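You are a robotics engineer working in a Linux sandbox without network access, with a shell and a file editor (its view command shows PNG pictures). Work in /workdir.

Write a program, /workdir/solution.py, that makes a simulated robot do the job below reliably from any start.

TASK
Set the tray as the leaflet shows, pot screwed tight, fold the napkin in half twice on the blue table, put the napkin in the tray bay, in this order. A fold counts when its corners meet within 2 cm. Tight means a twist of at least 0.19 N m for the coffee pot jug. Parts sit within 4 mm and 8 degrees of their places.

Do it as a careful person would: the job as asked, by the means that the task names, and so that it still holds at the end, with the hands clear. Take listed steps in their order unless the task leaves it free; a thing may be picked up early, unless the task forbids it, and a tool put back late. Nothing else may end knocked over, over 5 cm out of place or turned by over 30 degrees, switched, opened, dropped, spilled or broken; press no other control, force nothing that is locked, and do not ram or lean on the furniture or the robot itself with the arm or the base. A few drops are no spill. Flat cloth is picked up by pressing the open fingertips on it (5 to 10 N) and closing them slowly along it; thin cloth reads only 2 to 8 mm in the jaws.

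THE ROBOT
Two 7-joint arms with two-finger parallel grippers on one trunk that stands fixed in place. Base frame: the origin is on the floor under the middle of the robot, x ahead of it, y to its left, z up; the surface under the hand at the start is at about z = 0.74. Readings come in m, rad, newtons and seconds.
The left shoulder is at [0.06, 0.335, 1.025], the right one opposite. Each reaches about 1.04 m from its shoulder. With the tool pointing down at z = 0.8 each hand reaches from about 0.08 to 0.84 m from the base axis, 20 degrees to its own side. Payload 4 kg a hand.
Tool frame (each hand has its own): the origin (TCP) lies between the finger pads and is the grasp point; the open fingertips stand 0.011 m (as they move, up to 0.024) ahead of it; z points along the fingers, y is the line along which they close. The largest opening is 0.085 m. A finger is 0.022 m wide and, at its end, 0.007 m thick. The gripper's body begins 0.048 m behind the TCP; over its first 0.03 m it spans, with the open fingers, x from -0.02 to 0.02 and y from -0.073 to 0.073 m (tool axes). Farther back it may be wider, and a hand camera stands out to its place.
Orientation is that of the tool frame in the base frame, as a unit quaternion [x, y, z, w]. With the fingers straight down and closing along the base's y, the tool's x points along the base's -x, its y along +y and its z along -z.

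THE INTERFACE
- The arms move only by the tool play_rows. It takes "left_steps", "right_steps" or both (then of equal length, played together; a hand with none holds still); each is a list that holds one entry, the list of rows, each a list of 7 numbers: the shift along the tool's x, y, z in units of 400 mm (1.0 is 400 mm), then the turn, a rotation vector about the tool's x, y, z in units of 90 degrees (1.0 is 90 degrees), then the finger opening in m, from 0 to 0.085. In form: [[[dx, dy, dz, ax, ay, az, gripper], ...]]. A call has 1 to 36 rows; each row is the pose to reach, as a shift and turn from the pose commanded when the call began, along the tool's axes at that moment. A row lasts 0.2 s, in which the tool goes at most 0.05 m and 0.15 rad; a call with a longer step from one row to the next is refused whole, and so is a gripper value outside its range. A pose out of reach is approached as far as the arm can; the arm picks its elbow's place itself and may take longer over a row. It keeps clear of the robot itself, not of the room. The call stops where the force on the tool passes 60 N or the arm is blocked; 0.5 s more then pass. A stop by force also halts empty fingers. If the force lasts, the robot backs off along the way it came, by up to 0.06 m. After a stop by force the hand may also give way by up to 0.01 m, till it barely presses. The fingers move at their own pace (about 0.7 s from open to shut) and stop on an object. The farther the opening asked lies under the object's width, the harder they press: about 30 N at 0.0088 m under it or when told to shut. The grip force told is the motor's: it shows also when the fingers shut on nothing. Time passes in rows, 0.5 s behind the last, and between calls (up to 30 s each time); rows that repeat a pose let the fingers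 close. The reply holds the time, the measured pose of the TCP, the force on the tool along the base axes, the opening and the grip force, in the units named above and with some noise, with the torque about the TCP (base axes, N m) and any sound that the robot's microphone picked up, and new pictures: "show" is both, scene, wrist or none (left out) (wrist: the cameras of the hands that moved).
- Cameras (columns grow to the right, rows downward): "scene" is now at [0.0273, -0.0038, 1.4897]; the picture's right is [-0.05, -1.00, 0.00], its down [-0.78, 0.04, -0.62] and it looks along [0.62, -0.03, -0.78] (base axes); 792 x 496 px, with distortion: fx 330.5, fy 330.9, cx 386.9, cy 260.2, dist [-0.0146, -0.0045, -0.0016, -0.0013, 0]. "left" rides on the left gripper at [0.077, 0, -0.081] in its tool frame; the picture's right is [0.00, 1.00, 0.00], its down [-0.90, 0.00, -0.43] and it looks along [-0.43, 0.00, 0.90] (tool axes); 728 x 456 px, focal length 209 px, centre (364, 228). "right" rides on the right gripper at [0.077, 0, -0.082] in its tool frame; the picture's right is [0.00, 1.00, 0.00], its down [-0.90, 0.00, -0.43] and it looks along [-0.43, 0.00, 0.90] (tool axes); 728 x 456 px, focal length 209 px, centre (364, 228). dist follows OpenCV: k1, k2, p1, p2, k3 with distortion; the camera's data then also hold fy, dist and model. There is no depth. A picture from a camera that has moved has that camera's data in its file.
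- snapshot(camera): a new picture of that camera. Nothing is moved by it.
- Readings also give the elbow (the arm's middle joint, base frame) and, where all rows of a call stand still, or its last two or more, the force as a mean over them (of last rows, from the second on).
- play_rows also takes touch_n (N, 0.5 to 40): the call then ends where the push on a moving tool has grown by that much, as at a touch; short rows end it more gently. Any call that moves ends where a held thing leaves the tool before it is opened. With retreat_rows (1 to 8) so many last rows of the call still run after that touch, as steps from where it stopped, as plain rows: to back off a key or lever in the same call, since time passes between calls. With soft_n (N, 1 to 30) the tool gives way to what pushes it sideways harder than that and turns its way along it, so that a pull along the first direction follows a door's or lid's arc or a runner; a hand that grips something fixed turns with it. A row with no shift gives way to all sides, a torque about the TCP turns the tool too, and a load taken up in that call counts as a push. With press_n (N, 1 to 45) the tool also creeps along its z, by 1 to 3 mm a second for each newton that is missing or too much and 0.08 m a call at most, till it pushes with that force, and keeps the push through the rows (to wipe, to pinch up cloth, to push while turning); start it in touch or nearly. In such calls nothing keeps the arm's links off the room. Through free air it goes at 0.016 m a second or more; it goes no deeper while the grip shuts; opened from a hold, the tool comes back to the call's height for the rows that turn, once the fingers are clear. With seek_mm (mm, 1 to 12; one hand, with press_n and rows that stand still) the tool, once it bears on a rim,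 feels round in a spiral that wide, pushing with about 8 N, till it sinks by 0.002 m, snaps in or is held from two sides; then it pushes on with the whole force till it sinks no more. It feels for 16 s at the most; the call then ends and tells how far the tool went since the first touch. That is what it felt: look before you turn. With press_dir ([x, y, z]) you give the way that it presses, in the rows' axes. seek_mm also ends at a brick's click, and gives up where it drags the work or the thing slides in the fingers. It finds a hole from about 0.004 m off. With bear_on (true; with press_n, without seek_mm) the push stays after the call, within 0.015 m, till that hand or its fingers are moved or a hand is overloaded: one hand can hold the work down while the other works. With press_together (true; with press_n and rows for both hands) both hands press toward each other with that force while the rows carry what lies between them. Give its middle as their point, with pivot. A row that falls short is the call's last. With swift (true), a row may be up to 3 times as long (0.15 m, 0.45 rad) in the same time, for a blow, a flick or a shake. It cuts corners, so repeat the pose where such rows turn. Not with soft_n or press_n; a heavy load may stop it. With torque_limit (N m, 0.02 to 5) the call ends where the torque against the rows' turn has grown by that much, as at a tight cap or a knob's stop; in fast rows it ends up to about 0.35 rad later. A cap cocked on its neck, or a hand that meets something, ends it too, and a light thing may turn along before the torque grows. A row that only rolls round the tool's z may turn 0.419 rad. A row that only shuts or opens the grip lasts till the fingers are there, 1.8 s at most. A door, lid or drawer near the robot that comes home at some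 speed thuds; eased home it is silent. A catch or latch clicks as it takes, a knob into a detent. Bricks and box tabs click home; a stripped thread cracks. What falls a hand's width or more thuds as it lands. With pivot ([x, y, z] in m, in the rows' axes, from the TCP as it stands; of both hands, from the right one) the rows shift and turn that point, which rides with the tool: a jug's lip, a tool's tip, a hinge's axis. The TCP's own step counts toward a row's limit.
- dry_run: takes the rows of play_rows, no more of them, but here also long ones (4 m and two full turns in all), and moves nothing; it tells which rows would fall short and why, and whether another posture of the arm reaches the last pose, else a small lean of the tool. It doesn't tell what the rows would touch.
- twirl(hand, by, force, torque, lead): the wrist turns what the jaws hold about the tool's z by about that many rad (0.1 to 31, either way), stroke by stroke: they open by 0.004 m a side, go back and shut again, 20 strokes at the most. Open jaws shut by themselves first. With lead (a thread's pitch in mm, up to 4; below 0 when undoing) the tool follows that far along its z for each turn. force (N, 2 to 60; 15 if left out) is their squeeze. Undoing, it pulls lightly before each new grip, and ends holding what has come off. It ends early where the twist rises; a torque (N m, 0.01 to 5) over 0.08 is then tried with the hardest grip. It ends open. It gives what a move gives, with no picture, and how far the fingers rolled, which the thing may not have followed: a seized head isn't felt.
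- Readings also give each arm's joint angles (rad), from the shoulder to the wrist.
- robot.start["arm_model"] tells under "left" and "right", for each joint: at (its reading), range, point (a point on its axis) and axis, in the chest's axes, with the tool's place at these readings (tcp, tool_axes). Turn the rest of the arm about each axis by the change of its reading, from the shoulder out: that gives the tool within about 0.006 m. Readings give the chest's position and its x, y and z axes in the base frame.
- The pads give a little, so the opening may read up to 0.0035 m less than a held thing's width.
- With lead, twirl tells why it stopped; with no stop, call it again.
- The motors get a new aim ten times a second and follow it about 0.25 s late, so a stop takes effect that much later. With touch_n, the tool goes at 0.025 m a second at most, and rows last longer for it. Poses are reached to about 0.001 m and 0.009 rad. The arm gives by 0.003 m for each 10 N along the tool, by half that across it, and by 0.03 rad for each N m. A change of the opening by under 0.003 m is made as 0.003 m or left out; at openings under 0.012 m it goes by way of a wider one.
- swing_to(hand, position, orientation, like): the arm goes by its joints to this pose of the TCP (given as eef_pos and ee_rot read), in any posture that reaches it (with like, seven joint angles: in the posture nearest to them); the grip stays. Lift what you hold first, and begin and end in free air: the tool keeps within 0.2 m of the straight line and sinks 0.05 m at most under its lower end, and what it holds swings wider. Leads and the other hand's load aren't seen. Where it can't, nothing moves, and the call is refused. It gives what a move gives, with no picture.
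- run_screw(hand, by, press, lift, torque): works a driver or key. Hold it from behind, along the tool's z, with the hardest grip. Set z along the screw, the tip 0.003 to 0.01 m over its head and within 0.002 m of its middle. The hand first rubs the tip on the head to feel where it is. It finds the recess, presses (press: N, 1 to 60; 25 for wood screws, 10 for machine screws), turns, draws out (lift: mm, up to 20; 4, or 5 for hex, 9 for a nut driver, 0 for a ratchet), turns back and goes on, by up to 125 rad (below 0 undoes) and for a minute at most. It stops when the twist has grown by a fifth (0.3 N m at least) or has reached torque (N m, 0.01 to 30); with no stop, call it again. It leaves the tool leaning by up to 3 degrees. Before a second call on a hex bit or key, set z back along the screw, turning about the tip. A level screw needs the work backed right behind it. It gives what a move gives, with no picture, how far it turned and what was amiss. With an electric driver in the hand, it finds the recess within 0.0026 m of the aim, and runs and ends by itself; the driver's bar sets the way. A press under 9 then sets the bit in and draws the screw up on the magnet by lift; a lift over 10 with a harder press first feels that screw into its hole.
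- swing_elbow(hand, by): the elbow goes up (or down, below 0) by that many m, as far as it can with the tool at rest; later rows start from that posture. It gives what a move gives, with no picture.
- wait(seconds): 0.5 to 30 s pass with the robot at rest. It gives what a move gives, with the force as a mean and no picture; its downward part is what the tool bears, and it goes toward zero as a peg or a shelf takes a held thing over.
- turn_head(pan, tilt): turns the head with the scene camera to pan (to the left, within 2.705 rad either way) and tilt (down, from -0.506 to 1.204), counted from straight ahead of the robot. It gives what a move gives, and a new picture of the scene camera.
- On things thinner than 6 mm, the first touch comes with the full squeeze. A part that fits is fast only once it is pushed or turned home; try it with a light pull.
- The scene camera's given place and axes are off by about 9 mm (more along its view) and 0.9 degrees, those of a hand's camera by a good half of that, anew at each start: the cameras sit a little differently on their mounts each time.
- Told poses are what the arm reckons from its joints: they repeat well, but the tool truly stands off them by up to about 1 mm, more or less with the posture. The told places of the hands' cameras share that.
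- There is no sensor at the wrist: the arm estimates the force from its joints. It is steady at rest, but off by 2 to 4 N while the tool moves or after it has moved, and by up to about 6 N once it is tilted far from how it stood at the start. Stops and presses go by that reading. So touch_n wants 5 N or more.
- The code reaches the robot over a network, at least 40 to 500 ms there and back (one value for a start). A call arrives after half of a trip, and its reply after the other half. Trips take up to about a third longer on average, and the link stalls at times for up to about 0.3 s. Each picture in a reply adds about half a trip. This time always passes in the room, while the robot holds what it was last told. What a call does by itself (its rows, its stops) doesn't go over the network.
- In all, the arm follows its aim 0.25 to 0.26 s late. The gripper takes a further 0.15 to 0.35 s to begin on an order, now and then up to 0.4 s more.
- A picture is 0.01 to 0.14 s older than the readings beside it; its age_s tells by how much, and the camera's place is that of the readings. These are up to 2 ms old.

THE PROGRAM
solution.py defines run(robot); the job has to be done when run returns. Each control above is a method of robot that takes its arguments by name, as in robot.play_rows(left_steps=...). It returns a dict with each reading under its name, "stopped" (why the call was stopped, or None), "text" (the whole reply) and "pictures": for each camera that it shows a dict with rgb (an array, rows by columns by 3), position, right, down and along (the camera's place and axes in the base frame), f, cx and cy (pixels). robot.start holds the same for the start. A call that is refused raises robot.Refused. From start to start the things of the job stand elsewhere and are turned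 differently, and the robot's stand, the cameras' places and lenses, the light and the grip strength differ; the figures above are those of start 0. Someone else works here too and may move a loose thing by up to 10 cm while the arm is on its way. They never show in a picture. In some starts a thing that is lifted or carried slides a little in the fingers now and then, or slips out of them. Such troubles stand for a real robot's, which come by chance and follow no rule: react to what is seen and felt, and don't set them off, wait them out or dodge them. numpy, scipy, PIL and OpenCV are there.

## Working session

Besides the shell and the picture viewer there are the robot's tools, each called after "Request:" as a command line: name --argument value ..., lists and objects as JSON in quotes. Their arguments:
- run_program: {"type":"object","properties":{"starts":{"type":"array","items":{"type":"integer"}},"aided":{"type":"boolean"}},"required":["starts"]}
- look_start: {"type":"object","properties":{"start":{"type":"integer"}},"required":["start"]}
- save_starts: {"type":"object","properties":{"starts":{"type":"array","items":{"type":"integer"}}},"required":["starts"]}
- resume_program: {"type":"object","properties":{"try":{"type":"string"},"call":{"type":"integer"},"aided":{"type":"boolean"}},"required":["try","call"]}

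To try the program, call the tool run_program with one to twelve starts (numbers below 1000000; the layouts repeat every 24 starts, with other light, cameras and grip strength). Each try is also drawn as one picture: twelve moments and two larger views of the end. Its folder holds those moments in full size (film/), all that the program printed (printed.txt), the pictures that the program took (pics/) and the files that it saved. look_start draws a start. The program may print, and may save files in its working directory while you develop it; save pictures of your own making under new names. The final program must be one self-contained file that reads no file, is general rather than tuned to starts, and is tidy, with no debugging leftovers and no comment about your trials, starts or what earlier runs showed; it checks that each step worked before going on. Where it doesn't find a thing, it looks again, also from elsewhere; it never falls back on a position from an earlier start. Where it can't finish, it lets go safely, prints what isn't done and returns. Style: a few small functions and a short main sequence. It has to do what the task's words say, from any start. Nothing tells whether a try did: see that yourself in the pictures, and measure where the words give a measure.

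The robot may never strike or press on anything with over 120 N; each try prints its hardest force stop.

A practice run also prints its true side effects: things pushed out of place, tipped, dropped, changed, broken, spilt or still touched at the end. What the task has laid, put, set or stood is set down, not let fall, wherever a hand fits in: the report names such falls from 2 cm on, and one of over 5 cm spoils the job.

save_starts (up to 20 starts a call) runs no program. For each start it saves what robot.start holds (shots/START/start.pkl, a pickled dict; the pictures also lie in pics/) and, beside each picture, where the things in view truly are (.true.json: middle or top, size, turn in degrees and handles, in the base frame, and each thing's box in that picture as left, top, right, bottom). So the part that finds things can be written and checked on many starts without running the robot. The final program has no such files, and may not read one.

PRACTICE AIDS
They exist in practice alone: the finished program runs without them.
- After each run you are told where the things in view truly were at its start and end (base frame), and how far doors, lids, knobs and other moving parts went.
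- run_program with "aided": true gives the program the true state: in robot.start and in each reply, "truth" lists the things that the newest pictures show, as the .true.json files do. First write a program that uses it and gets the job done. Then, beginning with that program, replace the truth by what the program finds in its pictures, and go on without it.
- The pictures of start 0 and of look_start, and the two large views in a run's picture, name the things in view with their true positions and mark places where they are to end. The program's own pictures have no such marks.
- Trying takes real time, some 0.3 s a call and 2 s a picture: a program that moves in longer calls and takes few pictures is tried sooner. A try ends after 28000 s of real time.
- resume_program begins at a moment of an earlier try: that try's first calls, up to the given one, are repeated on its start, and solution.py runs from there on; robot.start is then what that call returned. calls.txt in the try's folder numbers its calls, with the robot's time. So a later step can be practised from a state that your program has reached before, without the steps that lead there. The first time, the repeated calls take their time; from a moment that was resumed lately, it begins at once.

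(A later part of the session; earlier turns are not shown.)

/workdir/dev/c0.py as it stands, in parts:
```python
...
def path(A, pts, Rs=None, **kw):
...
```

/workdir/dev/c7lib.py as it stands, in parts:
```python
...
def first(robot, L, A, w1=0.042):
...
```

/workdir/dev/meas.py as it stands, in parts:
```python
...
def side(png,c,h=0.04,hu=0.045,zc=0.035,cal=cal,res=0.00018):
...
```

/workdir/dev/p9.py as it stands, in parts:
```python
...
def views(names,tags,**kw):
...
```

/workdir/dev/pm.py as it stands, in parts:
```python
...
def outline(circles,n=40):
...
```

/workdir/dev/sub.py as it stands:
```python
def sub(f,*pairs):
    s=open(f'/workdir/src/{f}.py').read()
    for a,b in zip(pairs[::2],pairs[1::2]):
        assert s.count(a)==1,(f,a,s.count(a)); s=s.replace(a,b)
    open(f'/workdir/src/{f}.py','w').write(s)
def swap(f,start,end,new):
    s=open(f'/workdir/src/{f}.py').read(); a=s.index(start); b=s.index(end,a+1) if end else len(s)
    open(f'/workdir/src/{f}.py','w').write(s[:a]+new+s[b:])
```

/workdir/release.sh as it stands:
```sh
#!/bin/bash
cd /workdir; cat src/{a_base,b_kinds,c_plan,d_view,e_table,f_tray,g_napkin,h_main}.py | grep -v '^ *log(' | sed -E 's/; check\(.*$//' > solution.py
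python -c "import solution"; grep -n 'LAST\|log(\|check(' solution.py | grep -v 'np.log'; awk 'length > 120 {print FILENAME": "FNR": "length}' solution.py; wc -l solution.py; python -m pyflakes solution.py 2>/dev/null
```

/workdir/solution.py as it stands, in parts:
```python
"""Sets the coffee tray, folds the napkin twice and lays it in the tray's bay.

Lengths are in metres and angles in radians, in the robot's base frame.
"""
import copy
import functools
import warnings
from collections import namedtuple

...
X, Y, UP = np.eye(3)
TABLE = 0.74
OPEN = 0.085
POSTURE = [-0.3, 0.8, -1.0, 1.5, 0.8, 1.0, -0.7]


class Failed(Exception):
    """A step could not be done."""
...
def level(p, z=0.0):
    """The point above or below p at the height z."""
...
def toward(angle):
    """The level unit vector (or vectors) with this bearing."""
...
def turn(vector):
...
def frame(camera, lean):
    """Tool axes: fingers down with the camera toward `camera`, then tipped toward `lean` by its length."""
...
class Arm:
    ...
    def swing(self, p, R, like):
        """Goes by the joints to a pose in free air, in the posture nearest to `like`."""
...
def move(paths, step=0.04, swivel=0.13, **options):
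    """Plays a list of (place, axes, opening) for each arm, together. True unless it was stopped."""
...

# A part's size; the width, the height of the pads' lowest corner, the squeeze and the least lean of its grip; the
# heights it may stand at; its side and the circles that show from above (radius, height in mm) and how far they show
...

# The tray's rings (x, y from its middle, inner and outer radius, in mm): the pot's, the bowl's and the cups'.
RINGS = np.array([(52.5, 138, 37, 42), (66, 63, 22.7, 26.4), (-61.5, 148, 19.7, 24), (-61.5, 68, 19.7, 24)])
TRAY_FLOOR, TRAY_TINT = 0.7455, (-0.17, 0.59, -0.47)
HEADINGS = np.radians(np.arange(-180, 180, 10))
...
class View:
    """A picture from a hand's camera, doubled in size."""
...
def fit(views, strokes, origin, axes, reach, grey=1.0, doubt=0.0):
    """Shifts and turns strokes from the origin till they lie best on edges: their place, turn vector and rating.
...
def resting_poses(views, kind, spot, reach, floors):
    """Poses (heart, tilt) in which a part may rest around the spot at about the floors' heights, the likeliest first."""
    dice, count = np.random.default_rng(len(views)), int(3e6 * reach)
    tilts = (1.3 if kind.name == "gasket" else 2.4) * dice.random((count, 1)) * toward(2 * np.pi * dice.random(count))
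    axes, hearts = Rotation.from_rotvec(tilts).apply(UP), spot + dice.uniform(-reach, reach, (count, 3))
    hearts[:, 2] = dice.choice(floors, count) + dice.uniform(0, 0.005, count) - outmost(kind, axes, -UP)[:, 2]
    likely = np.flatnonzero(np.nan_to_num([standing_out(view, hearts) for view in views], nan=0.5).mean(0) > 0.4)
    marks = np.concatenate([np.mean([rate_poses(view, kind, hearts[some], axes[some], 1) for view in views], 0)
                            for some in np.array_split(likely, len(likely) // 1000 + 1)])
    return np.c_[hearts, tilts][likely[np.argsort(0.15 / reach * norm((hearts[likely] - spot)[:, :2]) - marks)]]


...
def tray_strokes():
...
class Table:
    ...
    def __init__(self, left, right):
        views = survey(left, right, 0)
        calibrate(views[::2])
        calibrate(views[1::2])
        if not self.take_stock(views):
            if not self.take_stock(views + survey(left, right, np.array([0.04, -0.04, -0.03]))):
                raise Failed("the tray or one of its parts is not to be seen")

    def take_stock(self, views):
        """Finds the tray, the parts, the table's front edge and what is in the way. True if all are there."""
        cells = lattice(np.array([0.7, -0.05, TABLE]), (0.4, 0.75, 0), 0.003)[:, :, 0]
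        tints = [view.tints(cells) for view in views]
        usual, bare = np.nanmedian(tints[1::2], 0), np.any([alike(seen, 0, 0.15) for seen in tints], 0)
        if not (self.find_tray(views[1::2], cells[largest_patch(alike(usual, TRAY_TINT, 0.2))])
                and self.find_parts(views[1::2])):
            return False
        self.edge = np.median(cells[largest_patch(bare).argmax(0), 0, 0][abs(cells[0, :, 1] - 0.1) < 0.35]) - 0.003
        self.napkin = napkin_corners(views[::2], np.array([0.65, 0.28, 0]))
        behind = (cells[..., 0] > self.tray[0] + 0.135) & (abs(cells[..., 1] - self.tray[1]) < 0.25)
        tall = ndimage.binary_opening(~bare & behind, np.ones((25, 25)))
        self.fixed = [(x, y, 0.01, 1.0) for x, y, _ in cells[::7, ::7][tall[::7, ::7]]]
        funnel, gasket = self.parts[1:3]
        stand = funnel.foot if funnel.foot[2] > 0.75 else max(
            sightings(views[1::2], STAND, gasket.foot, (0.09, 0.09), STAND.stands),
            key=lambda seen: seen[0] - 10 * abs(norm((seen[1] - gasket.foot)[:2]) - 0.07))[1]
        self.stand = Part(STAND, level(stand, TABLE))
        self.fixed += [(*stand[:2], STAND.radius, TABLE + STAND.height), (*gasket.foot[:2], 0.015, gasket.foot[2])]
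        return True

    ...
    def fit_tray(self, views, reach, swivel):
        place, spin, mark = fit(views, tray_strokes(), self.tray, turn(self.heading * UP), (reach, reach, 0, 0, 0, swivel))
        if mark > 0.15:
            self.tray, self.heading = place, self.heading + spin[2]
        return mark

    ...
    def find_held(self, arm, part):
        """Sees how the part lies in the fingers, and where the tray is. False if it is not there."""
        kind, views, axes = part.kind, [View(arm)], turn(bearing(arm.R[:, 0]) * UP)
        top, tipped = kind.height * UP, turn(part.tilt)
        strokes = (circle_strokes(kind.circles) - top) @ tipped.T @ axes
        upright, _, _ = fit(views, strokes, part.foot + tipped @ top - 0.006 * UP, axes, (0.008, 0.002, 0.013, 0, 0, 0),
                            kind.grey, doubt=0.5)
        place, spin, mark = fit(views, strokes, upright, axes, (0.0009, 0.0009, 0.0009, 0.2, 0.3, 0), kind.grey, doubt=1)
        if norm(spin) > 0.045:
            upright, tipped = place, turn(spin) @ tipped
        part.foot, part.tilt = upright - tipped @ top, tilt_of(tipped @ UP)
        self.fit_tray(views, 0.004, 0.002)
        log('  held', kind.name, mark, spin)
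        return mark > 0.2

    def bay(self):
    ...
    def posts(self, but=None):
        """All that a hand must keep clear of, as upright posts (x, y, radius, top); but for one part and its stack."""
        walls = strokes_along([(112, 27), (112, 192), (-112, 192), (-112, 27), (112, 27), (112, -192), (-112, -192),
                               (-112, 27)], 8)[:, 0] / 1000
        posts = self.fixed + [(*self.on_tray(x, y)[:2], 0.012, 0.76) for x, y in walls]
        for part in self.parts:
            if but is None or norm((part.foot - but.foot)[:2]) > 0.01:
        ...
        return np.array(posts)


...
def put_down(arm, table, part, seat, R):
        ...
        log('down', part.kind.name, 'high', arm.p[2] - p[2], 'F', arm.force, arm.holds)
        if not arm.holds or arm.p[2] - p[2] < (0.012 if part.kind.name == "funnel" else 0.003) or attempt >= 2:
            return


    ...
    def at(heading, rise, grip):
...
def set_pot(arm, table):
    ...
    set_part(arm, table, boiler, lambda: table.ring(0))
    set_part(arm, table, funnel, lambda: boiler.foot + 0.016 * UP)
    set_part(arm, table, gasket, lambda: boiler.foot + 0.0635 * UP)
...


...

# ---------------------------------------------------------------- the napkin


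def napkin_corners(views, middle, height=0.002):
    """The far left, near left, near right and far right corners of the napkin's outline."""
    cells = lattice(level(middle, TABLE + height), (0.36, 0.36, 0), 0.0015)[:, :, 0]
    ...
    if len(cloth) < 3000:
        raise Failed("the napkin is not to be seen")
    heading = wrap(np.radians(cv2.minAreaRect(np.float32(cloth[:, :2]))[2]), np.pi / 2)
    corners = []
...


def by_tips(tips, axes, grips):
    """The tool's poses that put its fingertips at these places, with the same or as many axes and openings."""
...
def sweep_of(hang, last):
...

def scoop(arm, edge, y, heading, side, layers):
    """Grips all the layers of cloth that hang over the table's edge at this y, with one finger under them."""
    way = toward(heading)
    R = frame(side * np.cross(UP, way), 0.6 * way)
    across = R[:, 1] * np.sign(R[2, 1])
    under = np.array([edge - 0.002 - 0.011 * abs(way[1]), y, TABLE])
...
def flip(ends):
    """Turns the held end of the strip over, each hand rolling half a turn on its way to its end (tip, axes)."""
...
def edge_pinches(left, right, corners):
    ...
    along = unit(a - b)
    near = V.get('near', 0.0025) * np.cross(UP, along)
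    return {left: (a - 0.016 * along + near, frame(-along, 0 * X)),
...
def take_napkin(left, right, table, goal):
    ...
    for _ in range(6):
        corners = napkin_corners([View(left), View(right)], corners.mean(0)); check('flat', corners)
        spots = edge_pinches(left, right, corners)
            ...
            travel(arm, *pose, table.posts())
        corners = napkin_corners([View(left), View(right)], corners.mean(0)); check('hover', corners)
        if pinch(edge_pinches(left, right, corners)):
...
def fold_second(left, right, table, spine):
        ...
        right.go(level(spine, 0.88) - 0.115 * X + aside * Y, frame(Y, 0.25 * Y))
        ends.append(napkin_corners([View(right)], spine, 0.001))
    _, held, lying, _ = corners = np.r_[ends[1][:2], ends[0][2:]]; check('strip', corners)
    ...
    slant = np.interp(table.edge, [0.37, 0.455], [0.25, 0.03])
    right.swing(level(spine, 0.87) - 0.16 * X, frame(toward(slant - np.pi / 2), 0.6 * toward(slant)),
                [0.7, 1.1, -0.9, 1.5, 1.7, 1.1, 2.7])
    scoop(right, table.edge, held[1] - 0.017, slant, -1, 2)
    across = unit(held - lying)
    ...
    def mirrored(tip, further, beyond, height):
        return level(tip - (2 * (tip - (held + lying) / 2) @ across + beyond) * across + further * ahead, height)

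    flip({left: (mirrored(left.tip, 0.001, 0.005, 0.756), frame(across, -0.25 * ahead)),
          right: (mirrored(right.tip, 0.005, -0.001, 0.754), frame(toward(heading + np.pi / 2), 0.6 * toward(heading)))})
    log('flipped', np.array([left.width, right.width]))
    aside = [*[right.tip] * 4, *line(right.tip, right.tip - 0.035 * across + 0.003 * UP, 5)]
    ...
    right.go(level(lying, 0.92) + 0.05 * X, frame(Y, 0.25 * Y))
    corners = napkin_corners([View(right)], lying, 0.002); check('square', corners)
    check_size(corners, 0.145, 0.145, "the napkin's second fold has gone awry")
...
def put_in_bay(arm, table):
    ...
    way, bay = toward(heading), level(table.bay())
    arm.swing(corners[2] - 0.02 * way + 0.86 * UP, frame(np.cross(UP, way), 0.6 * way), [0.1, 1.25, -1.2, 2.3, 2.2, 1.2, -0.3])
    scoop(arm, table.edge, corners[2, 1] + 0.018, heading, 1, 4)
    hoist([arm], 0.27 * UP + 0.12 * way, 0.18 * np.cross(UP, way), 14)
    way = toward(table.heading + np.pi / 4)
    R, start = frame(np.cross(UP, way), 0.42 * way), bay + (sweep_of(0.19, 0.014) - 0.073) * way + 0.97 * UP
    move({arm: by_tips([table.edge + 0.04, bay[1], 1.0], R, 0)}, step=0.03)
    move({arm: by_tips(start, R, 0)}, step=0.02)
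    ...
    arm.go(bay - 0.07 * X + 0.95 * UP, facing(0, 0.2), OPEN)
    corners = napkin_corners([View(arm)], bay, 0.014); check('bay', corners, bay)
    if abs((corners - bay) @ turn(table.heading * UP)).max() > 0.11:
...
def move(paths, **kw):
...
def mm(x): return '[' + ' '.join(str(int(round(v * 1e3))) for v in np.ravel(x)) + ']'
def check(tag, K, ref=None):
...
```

```bash
cd /workdir; cp -r src src_old3; python - <<'E'
import sys; sys.path.insert(0,'dev')
from sub import *
sub('a_base','''"""Sets the coffee tray, folds the napkin twice and lays it in the tray's bay.

Lengths are in metres and angles in radians, in the robot's base frame.
"""''','''"""Sets the coffee tray, folds the napkin twice and lays it in the tray's bay.

The hands' cameras survey the table and calibrate themselves. The right hand then brings each part to its seat,
looking before the grip, in the grip and after letting go, and screws the jug tight. Both hands fold the napkin
so that its corners end just over the table's edge, where a finger can get under them.

Lengths are in metres and angles in radians, in the robot's base frame, unless millimetres are named.
"""''','''POSTURE = [-0.3, 0.8, -1.0, 1.5, 0.8, 1.0, -0.7]
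''','''POSTURE = [-0.3, 0.8, -1.0, 1.5, 0.8, 1.0, -0.7]  # joint angles with the elbow out and the camera on top
''')
swap('b_kinds',"# A part's size","# The tray's rings",'''# radius, height: the part's size.  stands: the heights that its foot may stand at.
# width, low, squeeze, lean: its grip's width, the height of the pads' lowest corner, their squeeze, the least lean.
# side, circles: its profile and the circles that show from above, as (radius, height) in mm.
# grey: how much its edges show in brightness rather than in colour.
# patch, tint: a circle on it and that circle's brightness, redness and blueness, as logs against the table's.
Kind = namedtuple("Kind", "name radius height stands width low squeeze lean side circles grey patch tint")
KINDS = [
    Kind("boiler", 0.036, 0.064, [TABLE], 0.054, 0.0435, 0.010, 0.3,
         [(35, 0), (35.5, 22), (27, 42), (27, 55), (23.5, 64)],
         [(20.8, 64), (23.5, 64), (27, 56), (35, 12), (19.8, 4)], 1.0, (8, 64), (-0.7, 0.24, -0.24)),
    Kind("funnel", 0.023, 0.049, [TABLE + 0.0145, TABLE], 0.046, 0.039, 0.005, 0.2,
         [(3.2, 0), (3.2, 19), (18.7, 27), (18.7, 47.5)],
         [(16.6, 49), (23, 49)], 1.0, (8, 49), (-0.5, 0.41, -0.26)),
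    Kind("gasket", 0.023, 0.006, [TABLE + 0.019, TABLE], 0.046, 0.001, 0.005, 0.2,
         [(22.8, 0), (22.8, 6)],
         [(22.8, 6), (22.8, 2), (16.8, 6)], 1.0, (8, 6), (0.41, 0.19, -0.17)),
    Kind("jug", 0.037, 0.070, [TABLE], 0.073, 0.055, 0.010, 0.2,
         [(27, 0), (27, 21), (36.5, 70)],
         [(35, 70), (33.6, 70), (36, 70), (27, 21), (4.5, 58)], 0.4, (28, 70), (-1.15, 1.37, -0.31)),
    Kind("pot lid", 0.036, 0.034, [TABLE], 0.016, 0.019, 0.010, 0.2,
         [(32, 0), (36, 8), (7, 17), (8.5, 33)],
         [(36, 8), (9, 31.5), (7, 34.5)], 1.0, (28, 10), (-0.03, 0.23, -0.2)),
    Kind("sugar bowl", 0.025, 0.036, [TABLE], 0.050, 0.012, 0.006, 0.3,
         [(17, 0), (24, 13), (25, 24), (23, 36)],
         [(19.5, 36), (23, 36), (19.5, 27), (24.5, 26)], 0.0, (8, 30), (0.47, 0.2, -0.18)),
    Kind("bowl lid", 0.023, 0.030, [TABLE], 0.016, 0.017, 0.008, 0.3,
         [(18, 0), (23, 8), (7, 15), (8, 29)],
         [(23, 8.5), (8.5, 27), (5, 30)], 0.4, (19, 10), (-0.14, -0.13, 0.22)),
    Kind("cup", 0.025, 0.044, [TABLE], 0.049, 0.028, 0.006, 0.3,
         [(16, 0), (21.5, 15), (23.3, 33), (24.2, 40), (24.8, 44)],
         [(24.8, 44), (21, 44), (13.5, 4)], 1.0, (8, 44), (-0.18, 0.25, -0.24)),
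]
STAND = Kind("funnel stand", 0.018, 0.039, [TABLE], 0, 0, 0, 0, [],
             [(16.1, 39), (10.2, 39)], 1.0, (13, 39), (0.32, 0.23, -0.28))

''')
sub('b_kinds','TRAY_FLOOR, TRAY_TINT = 0.7455,','TRAY_FLOOR, TRAY_TINT = TABLE + 0.0055,')
sub('d_view','''"""Poses (heart, tilt) in which a part may rest around the spot at about the floors' heights, the likeliest first."""''',
 '''"""Poses (heart, tilt) in which a part may rest near the spot at the floors' heights, the likeliest first."""''')
sub('e_table','''        place, spin, mark = fit(views, tray_strokes(), self.tray, turn(self.heading * UP), (reach, reach, 0, 0, 0, swivel))
''','''        axes = turn(self.heading * UP)
        place, spin, mark = fit(views, tray_strokes(), self.tray, axes, (reach, reach, 0, 0, 0, swivel))
''','''        place, spin, mark = fit(views, strokes, upright, axes, (0.0009, 0.0009, 0.0009, 0.2, 0.3, 0), kind.grey, doubt=1)
''','''        place, spin, mark = fit(views, strokes, upright, axes, [0.0009] * 3 + [0.2, 0.3, 0], kind.grey, doubt=1)
''','''        self.napkin = napkin_corners(views[::2], np.array([0.65, 0.28, 0]))
''','''        self.napkin = napkin_corners(views[::2], np.array([0.65, 0.28, 0]), 0.002)
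''','''(*gasket.foot[:2], 0.015, gasket.foot[2])]
        return True''','''(*gasket.foot[:2], 0.015, gasket.foot[2])]
        return self.napkin is not None''','''"the tray or one of its parts is not to be seen"''','''"the tray, one of its parts or the napkin is not to be seen"''',
'if funnel.foot[2] > 0.75 else','if funnel.foot[2] > TABLE + 0.01 else','0.012, 0.76) for x, y in walls]','0.012, TABLE + 0.02) for x, y in walls]')
sub('f_tray','boiler.foot + 0.016 * UP','boiler.foot + 0.018 * UP','(0.012 if part.kind.name','(0.010 if part.kind.name')
sub('g_napkin','''def napkin_corners(views, middle, height=0.002):
    """The far left, near left, near right and far right corners of the napkin's outline."""''','''def napkin_corners(views, middle, height):
    """The far left, near left, near right and far right corners of the napkin's outline; None if it does not show."""''',
'''        raise Failed("the napkin is not to be seen")
    heading''','''        return None
    heading''','''def by_tips(''','''def find_napkin(arms, middle, height=0.002):
    """The napkin's corners as these hands see them, from where they are or else from farther off."""
    for _ in range(3):
        corners = napkin_corners([View(arm) for arm in arms], middle, height)
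        if corners is not None:
            return corners
        move({arm: [(arm.p + 0.05 * UP - 0.03 * X, arm.R, arm.grip)] for arm in arms})
    raise Failed("the napkin is not to be seen")


def by_tips(''',"V.get('near', 0.0025)","0.0012",
"napkin_corners([View(left), View(right)], corners.mean(0)); check('flat'","find_napkin([left, right], corners.mean(0)); check('flat'",
"napkin_corners([View(left), View(right)], corners.mean(0)); check('hover'","find_napkin([left, right], corners.mean(0)); check('hover'",
"napkin_corners([View(right)], spine, 0.001)","find_napkin([right], spine, 0.001)",
"napkin_corners([View(right)], lying, 0.002)","find_napkin([right], lying)",
"napkin_corners([View(arm)], bay, 0.014)","find_napkin([arm], bay, 0.014)",
'''    flip({left: (mirrored(left.tip, 0.001, 0.005, 0.756), frame(across, -0.25 * ahead)),
          right: (mirrored(right.tip, 0.005, -0.001, 0.754), frame(toward(heading + np.pi / 2), 0.6 * toward(heading)))})
''','''    flip({left: (mirrored(left.tip, -0.001, 0.005, 0.016), frame(across, -0.25 * ahead)),
          right: (mirrored(right.tip, 0.003, -0.001, 0.014), sideways(heading, 1))})
''','''        return level(tip - (2 * (tip - (held + lying) / 2) @ across + beyond) * across + further * ahead, height)
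''','''        way = 2 * (tip - (held + lying) / 2) @ across + beyond
        return level(tip - way * across + further * ahead, TABLE + height)
''','''    right.swing(level(spine, 0.87) - 0.16 * X, frame(toward(slant - np.pi / 2), 0.6 * toward(slant)),
                [0.7, 1.1, -0.9, 1.5, 1.7, 1.1, 2.7])
''','''    right.swing(level(spine, 0.87) - 0.16 * X, sideways(slant, -1), like=[0.7, 1.1, -0.9, 1.5, 1.7, 1.1, 2.7])
''','''def scoop(arm, edge, y, heading, side, layers):
    """Grips all the layers of cloth that hang over the table's edge at this y, with one finger under them."""
    way = toward(heading)
    R = frame(side * np.cross(UP, way), 0.6 * way)
''','''def sideways(heading, side, lean=0.6):
    """Tool axes with the fingers tipped toward the heading, one under the other, and the camera to that side."""
    return frame(toward(heading + side * np.pi / 2), lean * toward(heading))


def scoop(arm, edge, y, heading, side, layers):
    """Grips all the layers of cloth that hang over the table's edge at this y, with one finger under them."""
    way, R = toward(heading), sideways(heading, side)
''','''    arm.swing(corners[2] - 0.02 * way + 0.86 * UP, frame(np.cross(UP, way), 0.6 * way), [0.1, 1.25, -1.2, 2.3, 2.2, 1.2, -0.3])
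''','''    arm.swing(corners[2] - 0.02 * way + 0.86 * UP, sideways(heading, 1), like=[0.1, 1.25, -1.2, 2.3, 2.2, 1.2, -0.3])
''','''    way = toward(table.heading + np.pi / 4)
    R, start = frame(np.cross(UP, way), 0.42 * way), bay + (sweep_of(0.19, 0.014) - 0.073) * way + 0.97 * UP
''','''    way, R = toward(table.heading + np.pi / 4), sideways(table.heading + np.pi / 4, 1, 0.42)
    start = bay + (sweep_of(0.19, 0.014) - 0.073) * way + 0.97 * UP
''','''# ---------------------------------------------------------------- the napkin


''','''# ---------------------------------------------------------------- the napkin

''')
E
./release.sh; sed -n '/the napkin$/,$p' solution.py
```

```text
1249 solution.py
looking before the grip, in the grip and after letting go, and screws the jug tight. Both hands fold the napkin
so that its corners end just over the table's edge, where a finger can get under them.

Lengths are in metres and angles in radians, in the robot's base frame, unless millimetres are named.
"""
import copy
import functools
import warnings
from collections import namedtuple

import cv2
import numpy as np
from scipy import ndimage, signal
from scipy.optimize import least_squares
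from scipy.spatial import distance
from scipy.spatial.transform import Rotation

warnings.filterwarnings("ignore", "All-NaN")

X, Y, UP = np.eye(3)
TABLE = 0.74
OPEN = 0.085
POSTURE = [-0.3, 0.8, -1.0, 1.5, 0.8, 1.0, -0.7]  # joint angles with the elbow out and the camera on top


class Failed(Exception):
    """A step could not be done."""


# ---------------------------------------------------------------- geometry

def norm(v):
    return np.linalg.norm(v, axis=-1)


def unit(v):
    return v / norm(v)[..., None]


def level(p, z=0.0):
    """The point above or below p at the height z."""
    return np.array([p[0], p[1], z])


def line(start, end, count):
    """So many even steps from the start to the end."""
    return np.linspace(start, end, count + 1)[1:]


def toward(angle):
    """The level unit vector (or vectors) with this bearing."""
    return np.stack([np.cos(angle), np.sin(angle), 0.0 * angle], -1)


def bearing(v):
    return np.arctan2(v[1], v[0])


def wrap(angle, period=2 * np.pi):
    return (angle + period / 2) % period - period / 2


def turn(vector):
    return Rotation.from_rotvec(vector).as_matrix()


def turn_between(a, b):
    return Rotation.from_matrix(b @ a.T).as_rotvec()


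def tilt_of(axis):
    """The turn vector that takes the vertical to this axis."""
    return np.cross(UP, axis) / np.sinc(np.arccos(min(axis[2], 1)) / np.pi)


def frame(camera, lean):
    """Tool axes: fingers down with the camera toward `camera`, then tipped toward `lean` by its length."""
    x = unit(level(camera))
    return turn(np.cross(lean, UP)) @ np.column_stack([x, np.cross(x, UP), -UP])


def facing(heading, lean):
    """Tool axes with the camera on top and the fingers tipped toward the heading."""
    return frame(toward(heading), lean * toward(heading))


def tip_reach(opening):
    """How far the fingertips stand ahead of the TCP."""
    return np.sqrt(0.057 ** 2 - max(opening / 2 - 0.0063, 0) ** 2) - 0.033


# ---------------------------------------------------------------- arms

class Arm:
    """One arm with its latest readings: p and R are the tool's place and axes, load is the part in its fingers."""

    def __init__(self, robot, name):
        self.robot, self.name = robot, name
        self.side = 1 if name == "left" else -1
        self.shoulder = np.array([0.06, 0.335 * self.side, 1.025])
        self.shift, self.twist = np.zeros((2, 3))
        self.grip, self.load = OPEN, None
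        self.read(robot.start)

    def read(self, reply):
        p, R = np.array(reply[self.name + "_eef_pos"]), Rotation.from_quat(reply[self.name + "_ee_rot"]).as_matrix()
        if self.load:
            self.load.follow(self.p, p, R @ self.R.T)
        self.p, self.R, self.width = p, R, reply[self.name + "_gripper_width"]
        self.force, self.torque = np.array([reply[self.name + "_wrist_force"], reply[self.name + "_torque"]])
        self.holds = reply[self.name + "_grip_force"] > 2
        self.wrist_flipped = reply[self.name + "_joint angles"][5] < 0.1

    @property
    def tip(self):
        return self.p + self.R[:, 2] * tip_reach(self.width)

    def row(self, p, R, grip):
        shift, spin = self.R.T @ (p - self.p), self.R.T @ turn_between(self.R, R)
        return [*(shift / 0.4).tolist(), *(spin / (np.pi / 2)).tolist(), float(grip)]

    def reaches(self, p, R):
        wrist = p - 0.31 * R[:, 2]
        return 0.29 < norm(wrist - self.shoulder) < 0.722 and wrist[0] > 0.27

    def go(self, p=None, R=None, grip=None, **options):
        pose = (self.p if p is None else p, self.R if R is None else R, self.grip if grip is None else grip)
        return move({self: [pose]}, **options)

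    def swing(self, p, R, like):
        """Goes by the joints to a pose in free air, in the posture nearest to `like`."""
        for _ in range(4):
            try:
                return self.read(self.robot.swing_to(hand=self.name, position=p.tolist(), like=like,
                                                     orientation=Rotation.from_matrix(R).as_quat().tolist()))
            except self.robot.Refused:
                self.go(self.p + 0.02 * UP, turn(0.3 * self.side * UP) @ self.R)
        raise Failed(f"the {self.name} arm finds no way to its next pose")

    def unwind(self):
        """Rises and swings back to its usual posture, with the elbow out."""
        self.go(level(self.p, max(self.p[2], 1.0)))
        self.swing(np.array([0.5, 0.3 * self.side, 1.02]), facing(0, 0.2), POSTURE)


def move(paths, step=0.04, swivel=0.13, **options):
    """Plays a list of (place, axes, opening) for each arm, together. True unless it was stopped."""
    arms, poses = list(paths), [[(arm.p, arm.R, arm.grip) for arm in paths]]
    for goals in zip(*paths.values()):
        legs = [(p, q - p, R, turn_between(R, S), grip) for (p, R, _), (q, S, grip) in zip(poses[-1], goals)]
        count = 1 + int(max(max(norm(shift) / step, norm(spin) / swivel) for _, shift, _, spin, _ in legs))
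        for share in np.arange(1, count + 1) / count:
            poses.append([(p + shift * share, turn(spin * share) @ R, grip) for p, shift, R, spin, grip in legs])
    for first in range(1, len(poses), 36):
        batch = poses[first:first + 36]
        rows = {arm.name + "_steps": [[arm.row(*pose[i]) for pose in batch]] for i, arm in enumerate(arms)}
        reply = arms[0].robot.play_rows(**rows, **options)
        for arm, pose in zip(arms, batch[-1]):
            arm.read(reply)
            arm.grip = pose[2]
        short = max(norm(arm.p - pose[0]) for arm, pose in zip(arms, batch[-1])) > 0.008
        if reply["stopped"] or (short and "press_n" not in options):
            return False
    return True


# ---------------------------------------------------------------- the things

# radius, height: the part's size.  stands: the heights that its foot may stand at.
# width, low, squeeze, lean: its grip's width, the height of the pads' lowest corner, their squeeze, the least lean.
# side, circles: its profile and the circles that show from above, as (radius, height) in mm.
# grey: how much its edges show in brightness rather than in colour.
# patch, tint: a circle on it and that circle's brightness, redness and blueness, as logs against the table's.
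Kind = namedtuple("Kind", "name radius height stands width low squeeze lean side circles grey patch tint")
KINDS = [
    Kind("boiler", 0.036, 0.064, [TABLE], 0.054, 0.0435, 0.010, 0.3,
         [(35, 0), (35.5, 22), (27, 42), (27, 55), (23.5, 64)],
         [(20.8, 64), (23.5, 64), (27, 56), (35, 12), (19.8, 4)], 1.0, (8, 64), (-0.7, 0.24, -0.24)),
    Kind("funnel", 0.023, 0.049, [TABLE + 0.0145, TABLE], 0.046, 0.039, 0.005, 0.2,
         [(3.2, 0), (3.2, 19), (18.7, 27), (18.7, 47.5)],
         [(16.6, 49), (23, 49)], 1.0, (8, 49), (-0.5, 0.41, -0.26)),
    Kind("gasket", 0.023, 0.006, [TABLE + 0.019, TABLE], 0.046, 0.001, 0.005, 0.2,
         [(22.8, 0), (22.8, 6)],
         [(22.8, 6), (22.8, 2), (16.8, 6)], 1.0, (8, 6), (0.41, 0.19, -0.17)),
    Kind("jug", 0.037, 0.070, [TABLE], 0.073, 0.055, 0.010, 0.2,
         [(27, 0), (27, 21), (36.5, 70)],
         [(35, 70), (33.6, 70), (36, 70), (27, 21), (4.5, 58)], 0.4, (28, 70), (-1.15, 1.37, -0.31)),
    Kind("pot lid", 0.036, 0.034, [TABLE], 0.016, 0.019, 0.010, 0.2,
         [(32, 0), (36, 8), (7, 17), (8.5, 33)],
         [(36, 8), (9, 31.5), (7, 34.5)], 1.0, (28, 10), (-0.03, 0.23, -0.2)),
    Kind("sugar bowl", 0.025, 0.036, [TABLE], 0.050, 0.012, 0.006, 0.3,
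         [(17, 0), (24, 13), (25, 24), (23, 36)],
         [(19.5, 36), (23, 36), (19.5, 27), (24.5, 26)], 0.0, (8, 30), (0.47, 0.2, -0.18)),
    Kind("bowl lid", 0.023, 0.030, [TABLE], 0.016, 0.017, 0.008, 0.3,
         [(18, 0), (23, 8), (7, 15), (8, 29)],
         [(23, 8.5), (8.5, 27), (5, 30)], 0.4, (19, 10), (-0.14, -0.13, 0.22)),
    Kind("cup", 0.025, 0.044, [TABLE], 0.049, 0.028, 0.006, 0.3,
         [(16, 0), (21.5, 15), (23.3, 33), (24.2, 40), (24.8, 44)],
         [(24.8, 44), (21, 44), (13.5, 4)], 1.0, (8, 44), (-0.18, 0.25, -0.24)),
]
STAND = Kind("funnel stand", 0.018, 0.039, [TABLE], 0, 0, 0, 0, [],
             [(16.1, 39), (10.2, 39)], 1.0, (13, 39), (0.32, 0.23, -0.28))

# The tray's rings (x, y from its middle, inner and outer radius, in mm): the pot's, the bowl's and the cups'.
RINGS = np.array([(52.5, 138, 37, 42), (66, 63, 22.7, 26.4), (-61.5, 148, 19.7, 24), (-61.5, 68, 19.7, 24)])
TRAY_FLOOR, TRAY_TINT = TABLE + 0.0055, (-0.17, 0.59, -0.47)
HEADINGS = np.radians(np.arange(-180, 180, 10))
# Where the left and the right hand first look from: place, heading and lean.
SURVEY = np.array([
    [(0.45, 0.45, 1.00, 0.3, 0.25), (0.45, -0.55, 1.00, -0.3, 0.1)],
    [(0.45, 0.35, 1.00, -0.9, 0.1), (0.43, -0.33, 1.00, 0.2, 0.1)],
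    [(0.50, 0.45, 0.97, 0.8, 0.2), (0.45, -0.10, 1.00, 0.0, 0.15)],
    [(0.62, 0.42, 0.98, 0.0, 0.5), (0.62, -0.05, 0.98, 0.9, 0.45)],
    [(0.62, 0.25, 0.98, -0.7, 0.45), (0.64, -0.28, 0.95, 0.0, 0.5)],
    [(0.42, 0.55, 1.00, 0.3, 0.1), (0.58, -0.40, 0.97, -0.8, 0.2)],
])


class Part:
    """A part: the middle of its foot, its tilt as a turn vector and, for the jug, the bearing of its handle."""

    def __init__(self, kind, foot):
        self.kind, self.foot, self.tilt, self.handle = kind, foot, np.zeros(3), None

    def follow(self, before, after, spin):
        """Moves along with a hand that has gone from one place to another and turned."""
        self.foot, self.tilt = after + spin @ (self.foot - before), tilt_of(spin @ turn(self.tilt) @ UP)
        if self.handle is not None:
            self.handle = bearing(spin @ toward(self.handle))


# ---------------------------------------------------------------- planning

def hand_boxes(opening):
    """Boxes (least and most x, y, z in the tool frame) that fill one half of the gripper, its camera and the wrist."""
    pad, tip = opening * 500, tip_reach(opening) * 1000
    return np.array([(-11, 11, pad, pad + 7, tip - 6, tip), (-11, 11, pad, pad + 13, tip - 37, tip - 6),
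                     (-17, 17, pad, pad + 32, -48, tip - 37), (-20, 20, 0, pad / 3 + 61, -78, -48),
                     (-55, 92, 0, 25, -110, -78), (-38, 38, 0, 60, -110, -78),
                     (-45, 85, 0, 45, -180, -150)]).reshape(-1, 3, 2) / 1000


@functools.lru_cache
def hand_points(opening):
    """Points that fill the gripper, its camera and the wrist, in the tool frame."""
    grids = [np.meshgrid(*(np.linspace(a, b, 2 + int((b - a) / 0.016)) for a, b in box)) for box in hand_boxes(opening)]
    half = np.concatenate([np.reshape(grid, (3, -1)).T for grid in grids])
    return np.concatenate([half, half * [1, -1, 1]])


def clearances(points, posts):
    """The least gap between each point and upright posts (x, y, radius, top), up to 0.012."""
    across = distance.cdist(points[:, :2], posts[:, :2]) - posts[:, 2]
    return np.maximum(across, points[:, None, 2] - posts[:, 3]).min(1, initial=0.012)


def grip_pose(kind, foot, heading, lean, tilt=(0, 0, 0)):
    """The tool's pose when it holds a part whose foot is at `foot`; heading and lean count as if that stood upright."""
    R = turn(tilt) @ facing(heading, lean)
    height = kind.low + 0.008 * np.cos(lean) + 0.011 * np.sin(lean)
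    return foot + turn(tilt) @ (height * UP) - R[:, 2] * (tip_reach(kind.width) - 0.008), R


def rate_grip(arm, p, R, opening, posts):
    """How good a grip is: in reach also when raised, clear of other things, level and not far from straight ahead."""
    points, aside = p + hand_points(min(OPEN, opening)) @ R.T, abs(wrap(bearing(R[:, 0]) - bearing(p - arm.shoulder)))
    if not (arm.reaches(p, R) and arm.reaches(p + 0.05 * UP, R)) or points[:, 2].min() < TABLE:
        return -1.0
    awkward = 0.002 * aside + 0.02 * (abs(bearing(R[:, 0])) > 1.93) + 0.1 * abs(R[2, 1])
    return clearances(points, posts).min() - awkward


def clear_of_handle(heading, handle):
    """Whether jaws that close across the heading miss the jug's handle and spout."""
    return handle is None or abs(wrap(handle - heading, np.pi)) < 0.9


def plan_grips(arm, part, goal, posts):
    """The lean, and the headings for picking up and for setting down, that leave the most room."""
    plans, kind = [], part.kind
    for lean in np.arange(max(kind.lean, norm(part.tilt) - 0.6), 1.35, 0.1):
        pick = max((rate_grip(arm, *grip_pose(kind, part.foot, h, lean, part.tilt), kind.width + 0.02, posts), h)
                   for h in HEADINGS if clear_of_handle(h, part.handle))
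        put = max((rate_grip(arm, *grip_pose(kind, goal, h, lean), kind.width + 0.012, posts), h) for h in HEADINGS)
        plans.append((pick[0] + put[0] + min(pick[0], put[0]) - 0.015 * lean, lean, pick[1], put[1]))
    if not plans or max(plans)[0] < -0.5:
        raise Failed(f"the {kind.name} lies so that it cannot be gripped")
    return max(plans)[1:]


def lowest_clear(points, posts, gap):
    """How far points must be raised to pass the table and the posts by `gap`."""
    posts = posts[norm(posts[:, :2] - points[:, :2].mean(0)) < 0.25]
    over = distance.cdist(points[:, :2], posts[:, :2]) < posts[:, 2] + 0.011
    return (np.where(over, posts[:, 3], TABLE).max(1, initial=TABLE) - points[:, 2]).max() + gap


def travel(arm, p, R, grip, posts):
    """Takes the hand to a pose, clear of the posts. A load goes low and slowly, and stays above what is under it."""
    if arm.wrist_flipped and not arm.load:
        arm.unwind()
    body, gap, step = hand_points(max(arm.width, grip)), 0.035, 0.04
    if arm.load:
        rim = arm.load.kind.radius * toward(np.arange(12) * np.pi / 6)
        rims = arm.load.foot + np.r_[rim, rim + arm.load.kind.height * UP] @ turn(-arm.load.tilt)
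        body, gap, step = np.r_[body, (rims - arm.p) @ arm.R], 0.012, 0.025
    spin, across = turn_between(arm.R, R), toward(bearing(p - arm.p) + np.pi / 2)
    shares = np.linspace(0, 1, 3 + int(max(norm(p - arm.p) / (0.7 * step), norm(spin) / 0.12)))
    axes, ways = [turn(spin * share) @ arm.R for share in shares], []
    for bow in (0, 0.05, -0.05, 0.1, -0.1, 0.16, -0.16):
        for wave in (0, 0.04, -0.04):
            aside = bow * np.sin(np.pi * shares) + wave * np.sin(2 * np.pi * shares)
            track = arm.p + np.outer(shares, p - arm.p) + np.outer(aside, across)
            track[:, 0] = np.maximum(track[:, 0], min(arm.p[0], p[0], 0.55))
            need = np.array([lowest_clear(level(q) + body @ S.T, posts, gap) for q, S in zip(track, axes)])
            keep = [0, -1] if arm.load else slice(None)
< truncated lines 318-940 >
...t")


def point_handle(arm, table, jug, direction, within):
    """Turns the whole pot till its handle points that way; only clockwise, which cannot loosen the jug."""
    for _ in range(6):
        reach_over(arm, table, jug, direction)
        fit_handle([View(arm)], jug)
        if abs(wrap(direction - jug.handle)) < within:
            return
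        spin_jug(arm, jug, (jug.handle - direction) % (2 * np.pi))
    raise Failed("the pot's handle does not point as the leaflet shows")


def set_pot(arm, table):
    boiler, funnel, gasket, jug, lid = table.parts[:5]
    set_part(arm, table, boiler, lambda: table.ring(0))
    set_part(arm, table, funnel, lambda: boiler.foot + 0.018 * UP)
    set_part(arm, table, gasket, lambda: boiler.foot + 0.0635 * UP)
    set_part(arm, table, jug, lambda: boiler.foot + 0.062 * UP)
    screw_jug(arm, table, jug, boiler)
    point_handle(arm, table, jug, table.heading, 0.4)
    set_part(arm, table, lid, lambda: jug.foot + 0.064 * UP)


def set_china(arm, table):
    """Sets the sugar bowl and the cups; only then may the pot's handle point over the bowl."""
    jug, _, bowl, lid, cup, other_cup = table.parts[3:]
    set_part(arm, table, bowl, lambda: table.ring(1))
    set_part(arm, table, lid, lambda: bowl.foot + 0.029 * UP)
    set_part(arm, table, cup, lambda: table.ring(2))
    set_part(arm, table, other_cup, lambda: table.ring(3))
    point_handle(arm, table, jug, table.heading - np.pi / 2, 0.07)


# ---------------------------------------------------------------- the napkin

def napkin_corners(views, middle, height):
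    """The far left, near left, near right and far right corners of the napkin's outline; None if it does not show."""
    cells = lattice(level(middle, TABLE + height), (0.36, 0.36, 0), 0.0015)[:, :, 0]
    yellow = np.any([(tints @ [0.3, -1, -1] > 0.25) & (tints[..., 2] < -0.5)
                     for tints in (view.tints(cells) for view in views)], 0)
    cloth = cells[largest_patch(ndimage.binary_closing(ndimage.binary_opening(yellow), np.ones((13, 13))))]
    if len(cloth) < 3000:
        return None
    heading = wrap(np.radians(cv2.minAreaRect(np.float32(cloth[:, :2]))[2]), np.pi / 2)
    corners = []
    for ways in toward(heading + np.pi / 2 * np.add.outer(range(4), [0, 1])):
        spans = cloth @ ways.T
        near = abs(spans - spans[spans.sum(1).argmax()]).max(1) < 0.025
        corners.append((spans[near].max(0) + 0.0005) @ ways)
    return np.array(corners)


def find_napkin(arms, middle, height=0.002):
    """The napkin's corners as these hands see them, from where they are or else from farther off."""
    for _ in range(3):
        corners = napkin_corners([View(arm) for arm in arms], middle, height)
        if corners is not None:
            return corners
        move({arm: [(arm.p + 0.05 * UP - 0.03 * X, arm.R, arm.grip)] for arm in arms})
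    raise Failed("the napkin is not to be seen")


def by_tips(tips, axes, grips):
    """The tool's poses that put its fingertips at these places, with the same or as many axes and openings."""
    tips = np.reshape(tips, (-1, 3))
    axes, grips = np.broadcast_to(axes, (len(tips), 3, 3)), np.broadcast_to(grips, len(tips))
    return [(tip - R[:, 2] * tip_reach(grip), R, grip) for tip, R, grip in zip(tips, axes, grips)]


def slide_napkin(arm, table, corners, goal):
    """Presses the open fingertips on the flat napkin and draws it to the goal, square to the table."""
    middle, yaw = corners.mean(0), bearing(corners[0] + corners[3] - corners[1] - corners[2])
    lead = 0.11 * unit(goal - middle)
    R = facing(wrap(bearing(lead) + 0.8, np.pi) - 0.8, 0)
    travel(arm, *by_tips(middle + lead + 0.79 * UP, R, OPEN)[0], table.posts())
    arm.go(arm.p - (arm.tip[2] - 0.745) * UP, step=0.02)
    move({arm: [(arm.p, arm.R, OPEN)] * 3}, press_n=5)
    shares = line(0, 1, 30)
    spins = turn(-yaw * np.outer(shares, UP))
    tips = middle + np.outer(shares, goal - middle) + spins @ (arm.tip - middle)
    move({arm: by_tips(tips, spins @ arm.R, OPEN)}, press_n=5)
    arm.go(arm.p + 0.05 * UP)


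def pinch(spots):
    """Pinches up flat cloth with both hands at once. True if both hold it."""
    for rises in ([0.035], [0.022, 0.012, 0.003, 0.001, 0]):
        move({arm: by_tips(spot + np.outer(np.add(rises, 0.742 + 0.011 * abs(R[2, 0])), UP), R, 0.042)
              for arm, (spot, R) in spots.items()})
    widths = [0.042] * 3 + [*line(0.042, 0.012, 9)] + [0.0] * 2
    move({arm: [(arm.p, arm.R, width) for width in widths] for arm in spots}, press_n=7)
    return all(0.001 < arm.width < 0.007 for arm in spots)


def hoist(arms, shift, spin, count):
    """Lifts held cloth, straight up at first."""
    shares = line(0, 1, count)[:, None]
    move({arm: by_tips(arm.tip + shift * shares ** [2, 2, 1], turn(spin * shares) @ arm.R, 0) for arm in arms})


def lay(arms, way, hang, floor, last):
    """Lays down cloth that hangs so far from the hands, drawing it out along the way, to the height `last`."""
    first = arms[0].tip[2] - floor
    curve = np.r_[line([0, first], [0.01, hang + 0.008], 2), line([0.01, hang + 0.008], [0.055, hang - 0.016], 5),
                  line([0.055, hang - 0.016], [sweep_of(hang, last), last], 12)]
    move({arm: by_tips(level(arm.tip, floor) + curve @ [way, UP], arm.R, 0) for arm in arms})


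def sweep_of(hang, last):
    return 0.055 + 1.12 * (hang - 0.016 - last)


def let_go(arms, opening=0.024):
    """Opens the fingers a little and draws them off the cloth."""
    poses = {}
    for arm in arms:
        back = arm.tip - 0.035 * arm.R[:, 2]
        tips = [*[arm.tip] * 4, *line(arm.tip, back, 3), back + 0.06 * UP - 0.03 * X]
        poses[arm] = by_tips(tips, arm.R, [0.012, 0.018] + [opening] * 6)
    move(poses)


def sideways(heading, side, lean=0.6):
    """Tool axes with the fingers tipped toward the heading, one under the other, and the camera to that side."""
    return frame(toward(heading + side * np.pi / 2), lean * toward(heading))


def scoop(arm, edge, y, heading, side, layers):
    """Grips all the layers of cloth that hang over the table's edge at this y, with one finger under them."""
    way, R = toward(heading), sideways(heading, side)
    across = R[:, 1] * np.sign(R[2, 1])
    under = np.array([edge - 0.002 - 0.011 * abs(way[1]), y, TABLE])
    out, low, high, half = under - 0.045 * way, -0.03 * UP, 0.005 * UP, across * OPEN / 2
    move({arm: by_tips(out + 0.02 * UP + half, R, OPEN)})
    for further in (0.002, 0.007, 0.012):
        bite = under + high + (0.002 * layers + further) * way
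        tips = np.r_[line(arm.tip - half, out + low, 3), line(out + low, under + low, 3),
                     line(under + low, under + high, 5), line(under + high, bite, 3)]
        move({arm: by_tips(tips + half, R, OPEN)})
        widths = np.r_[np.linspace(0.075, 0.012, 8), 0, 0]
        move({arm: by_tips(bite + np.outer([OPEN, *widths[:-1]], across / 2), R, widths)})
        if 0.0007 * layers < arm.width < 0.008:
            return
        widths = line(0.003, OPEN, 8)
        move({arm: by_tips(bite + np.outer(widths, across / 2), R, widths) + by_tips(under + high + half, R, OPEN)})
    raise Failed("the napkin's corners could not be gripped")


def pat(arm, spot, R):
    """Presses the folded napkin flat near its corners, lightly and with closed fingertips."""
    move({arm: by_tips([spot + 0.06 * UP, spot + 0.02 * UP], R, 0)})
    move({arm: by_tips(spot + 0.003 * UP, R, 0)}, step=0.006)
    arm.go(press_n=4)
    arm.go(arm.p + 0.04 * UP, step=0.01)


def check_size(corners, depth, width, what):
    sides = norm(corners - np.roll(corners, -1, 0))
    if abs(sides - [depth, width] * 2).max() > 0.035:
        raise Failed(what)


def flip(ends):
    """Turns the held end of the strip over, each hand rolling half a turn on its way to its end (tip, axes)."""
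    rows, poses = np.arange(1, 37)[:, None], {}
    marks = [0, 3, 12, 25, 28, 34, 36]
    roll, gone = np.interp(rows, [0, 25], [0, np.pi]), np.interp(rows, marks, [0, 0.07, 0.24, 0.45, 0.62, 0.96, 1])
    rise = np.interp(rows, marks, [0, 0.04, 0.075, 0.095, 0.095, 0.02, 0])
    for arm, (tip, R) in ends.items():
        axis = arm.R[:, 2] * np.sign(arm.R[0, 2])
        rest = turn_between(turn(np.pi * axis) @ arm.R, R)
        tips = arm.tip + (tip - arm.tip) * gone + rise * UP - arm.side * 0.008 * np.sin(roll) * X
        poses[arm] = by_tips(tips, turn(rest * gone) @ turn(roll * axis) @ arm.R, 0)
    return move(poses, swivel=0.149)


def edge_pinches(left, right, corners):
    """Where and how the hands pinch the middles of the napkin's left and right edges."""
    a, b = corners[:2].mean(0), corners[2:].mean(0)
    along = unit(a - b)
    near = 0.0012 * np.cross(UP, along)
    return {left: (a - 0.016 * along + near, frame(-along, 0 * X)),
            right: (b + 0.016 * along + near, frame(along, 0.2 * along))}


def take_napkin(left, right, table, goal):
    """Pinches the flat napkin at both ends of its middle line, first drawing it nearer if need be."""
    corners = table.napkin
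    for arm, place in ((left, [0.5, 0.4, 1.02]), (right, [0.48, -0.08, 1.02])):
        travel(arm, np.array(place), facing(-0.8 * arm.side, 0.1), OPEN, table.posts())
        arm.swing(arm.p, facing(-1.5 * arm.side, 0.1), POSTURE[:6] + [0.8])
    for _ in range(6):
        corners = find_napkin([left, right], corners.mean(0))
        spots = edge_pinches(left, right, corners)
        hovers = {arm: by_tips(spot + 0.87 * UP, R, 0.042) for arm, (spot, R) in spots.items()}
        poses = [(arm, p - drop * UP, R) for arm, [(p, R, _)] in hovers.items() for drop in (0, 0.11)]
        if not all(arm.reaches(p, R) and clearances(p + hand_points(0.042) @ R.T, table.posts()).min() > 0.008
                   for arm, p, R in poses):
            slide_napkin(left, table, corners, goal)
            left.go(level(goal, 1.0) + 0.15 * Y, frame(-Y, 0 * X))
            continue
        for arm, [pose] in hovers.items():
            travel(arm, *pose, table.posts())
        corners = find_napkin([left, right], corners.mean(0))
        if pinch(edge_pinches(left, right, corners)):
            return
        let_go([left, right], 0.042)
    raise Failed("the napkin could not be pinched up")


def fold_first(left, right, spine):
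    """Lifts the napkin by its middle line and lays it down doubled, with the fold's middle at `spine`."""
    arms, span = (left, right), left.tip - right.tip
    hoist(arms, 0.1 * UP - 0.03 * X, 0 * X, 5)
    square = turn(0.15 * Y) @ turn((np.pi / 2 - bearing(span)) * UP)
    start = spine - sweep_of(0.129, 0.008) * X + 0.912 * UP
    move({arm: by_tips(start + arm.side * norm(span) / 2 * Y, square @ arm.R, 0) for arm in arms}, step=0.025)
    lay(arms, X, 0.129, TABLE, 0.008)
    let_go([right])
    move({left: by_tips(left.tip, frame(-Y, -0.5 * X), 0)}, swivel=0.08)


def fold_second(left, right, table, spine):
    """Turns the strip's left end over onto its right end: the left hand has the fold, the right takes the corners."""
    ends = []
    for aside in (-0.205, 0.065):
        right.go(level(spine, 0.88) - 0.115 * X + aside * Y, frame(Y, 0.25 * Y))
        ends.append(find_napkin([right], spine, 0.001))
    _, held, lying, _ = corners = np.r_[ends[1][:2], ends[0][2:]]
    check_size(corners, 0.14, 0.303, "the napkin's first fold has gone awry")
    slant = np.interp(table.edge, [0.37, 0.455], [0.25, 0.03])
    right.swing(level(spine, 0.87) - 0.16 * X, sideways(slant, -1), like=[0.7, 1.1, -0.9, 1.5, 1.7, 1.1, 2.7])
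    scoop(right, table.edge, held[1] - 0.017, slant, -1, 2)
    across = unit(held - lying)
    ahead, heading = np.cross(across, UP), 2 * bearing(across) - np.pi - slant

    def mirrored(tip, further, beyond, height):
        way = 2 * (tip - (held + lying) / 2) @ across + beyond
        return level(tip - way * across + further * ahead, TABLE + height)

    flip({left: (mirrored(left.tip, -0.001, 0.005, 0.016), frame(across, -0.25 * ahead)),
          right: (mirrored(right.tip, 0.003, -0.001, 0.014), sideways(heading, 1))})
    aside = [*[right.tip] * 4, *line(right.tip, right.tip - 0.035 * across + 0.003 * UP, 5)]
    move({left: by_tips([left.tip] * 9, left.R, [0.012, 0.018] + [0.024] * 7), right: by_tips(aside, right.R, 0.012)})
    let_go([left, right])
    left.go(np.array([0.55, 0.4, 0.95]))
    pat(right, np.array([table.edge + 0.018, lying[1] + 0.025, TABLE]), frame(Y, 0 * X))
    right.go(level(lying, 0.92) + 0.05 * X, frame(Y, 0.25 * Y))
    corners = find_napkin([right], lying)
    check_size(corners, 0.145, 0.145, "the napkin's second fold has gone awry")
    return corners


def put_in_bay(arm, table):
    """Takes the folded napkin by its four corners and lays it in the tray's bay."""
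    corners = table.napkin
    heading = bearing(corners[0] - corners[2])
    way, bay = toward(heading), level(table.bay())
    arm.swing(corners[2] - 0.02 * way + 0.86 * UP, sideways(heading, 1), like=[0.1, 1.25, -1.2, 2.3, 2.2, 1.2, -0.3])
    scoop(arm, table.edge, corners[2, 1] + 0.018, heading, 1, 4)
    hoist([arm], 0.27 * UP + 0.12 * way, 0.18 * np.cross(UP, way), 14)
    way, R = toward(table.heading + np.pi / 4), sideways(table.heading + np.pi / 4, 1, 0.42)
    start = bay + (sweep_of(0.19, 0.014) - 0.073) * way + 0.97 * UP
    move({arm: by_tips([table.edge + 0.04, bay[1], 1.0], R, 0)}, step=0.03)
    move({arm: by_tips(start, R, 0)}, step=0.02)
    lay([arm], -way, 0.19, TRAY_FLOOR, 0.014)
    let_go([arm], 0.03)
    pat(arm, table.bay() - 0.07 * way, facing(0, 0.1))
    arm.go(bay - 0.07 * X + 0.95 * UP, facing(0, 0.2), OPEN)
    corners = find_napkin([arm], bay, 0.014)
    if abs((corners - bay) @ turn(table.heading * UP)).max() > 0.11:
        raise Failed("the napkin does not lie within the bay")


def fold_napkin(left, right, table):
    """Folds the napkin twice, so that its corners end just over the table's front edge."""
    spine = np.array([table.edge + 0.114, max(table.tray[1] + 0.36, 0.16), 0])
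    take_napkin(left, right, table, spine + 0.06 * X + 0.01 * Y)
    fold_first(left, right, spine)
    table.napkin = fold_second(left, right, table, spine)


# ---------------------------------------------------------------- the job

def give_up(arm):
    """Sets down what the hand holds, lets go and draws back."""
    if arm.holds and arm.width > 0.001:
        arm.go(level(arm.p, min(arm.p[2], TABLE + 0.025)), touch_n=6)
    release(arm, OPEN)


def run(robot):
    left, right = Arm(robot, "left"), Arm(robot, "right")
    to_do = ["set the tray", "fold the napkin twice", "put the napkin in the bay"]
    try:
        table = Table(left, right)
        set_pot(right, table)
        set_china(right, table)
        to_do.pop(0)
        fold_napkin(left, right, table)
        to_do.pop(0)
        put_in_bay(right, table)
    except (Failed, robot.Refused) as trouble:
        give_up(left)
        give_up(right)
        print(f"Stopped: {trouble}. Not done: {', '.join(to_do)}.")
```

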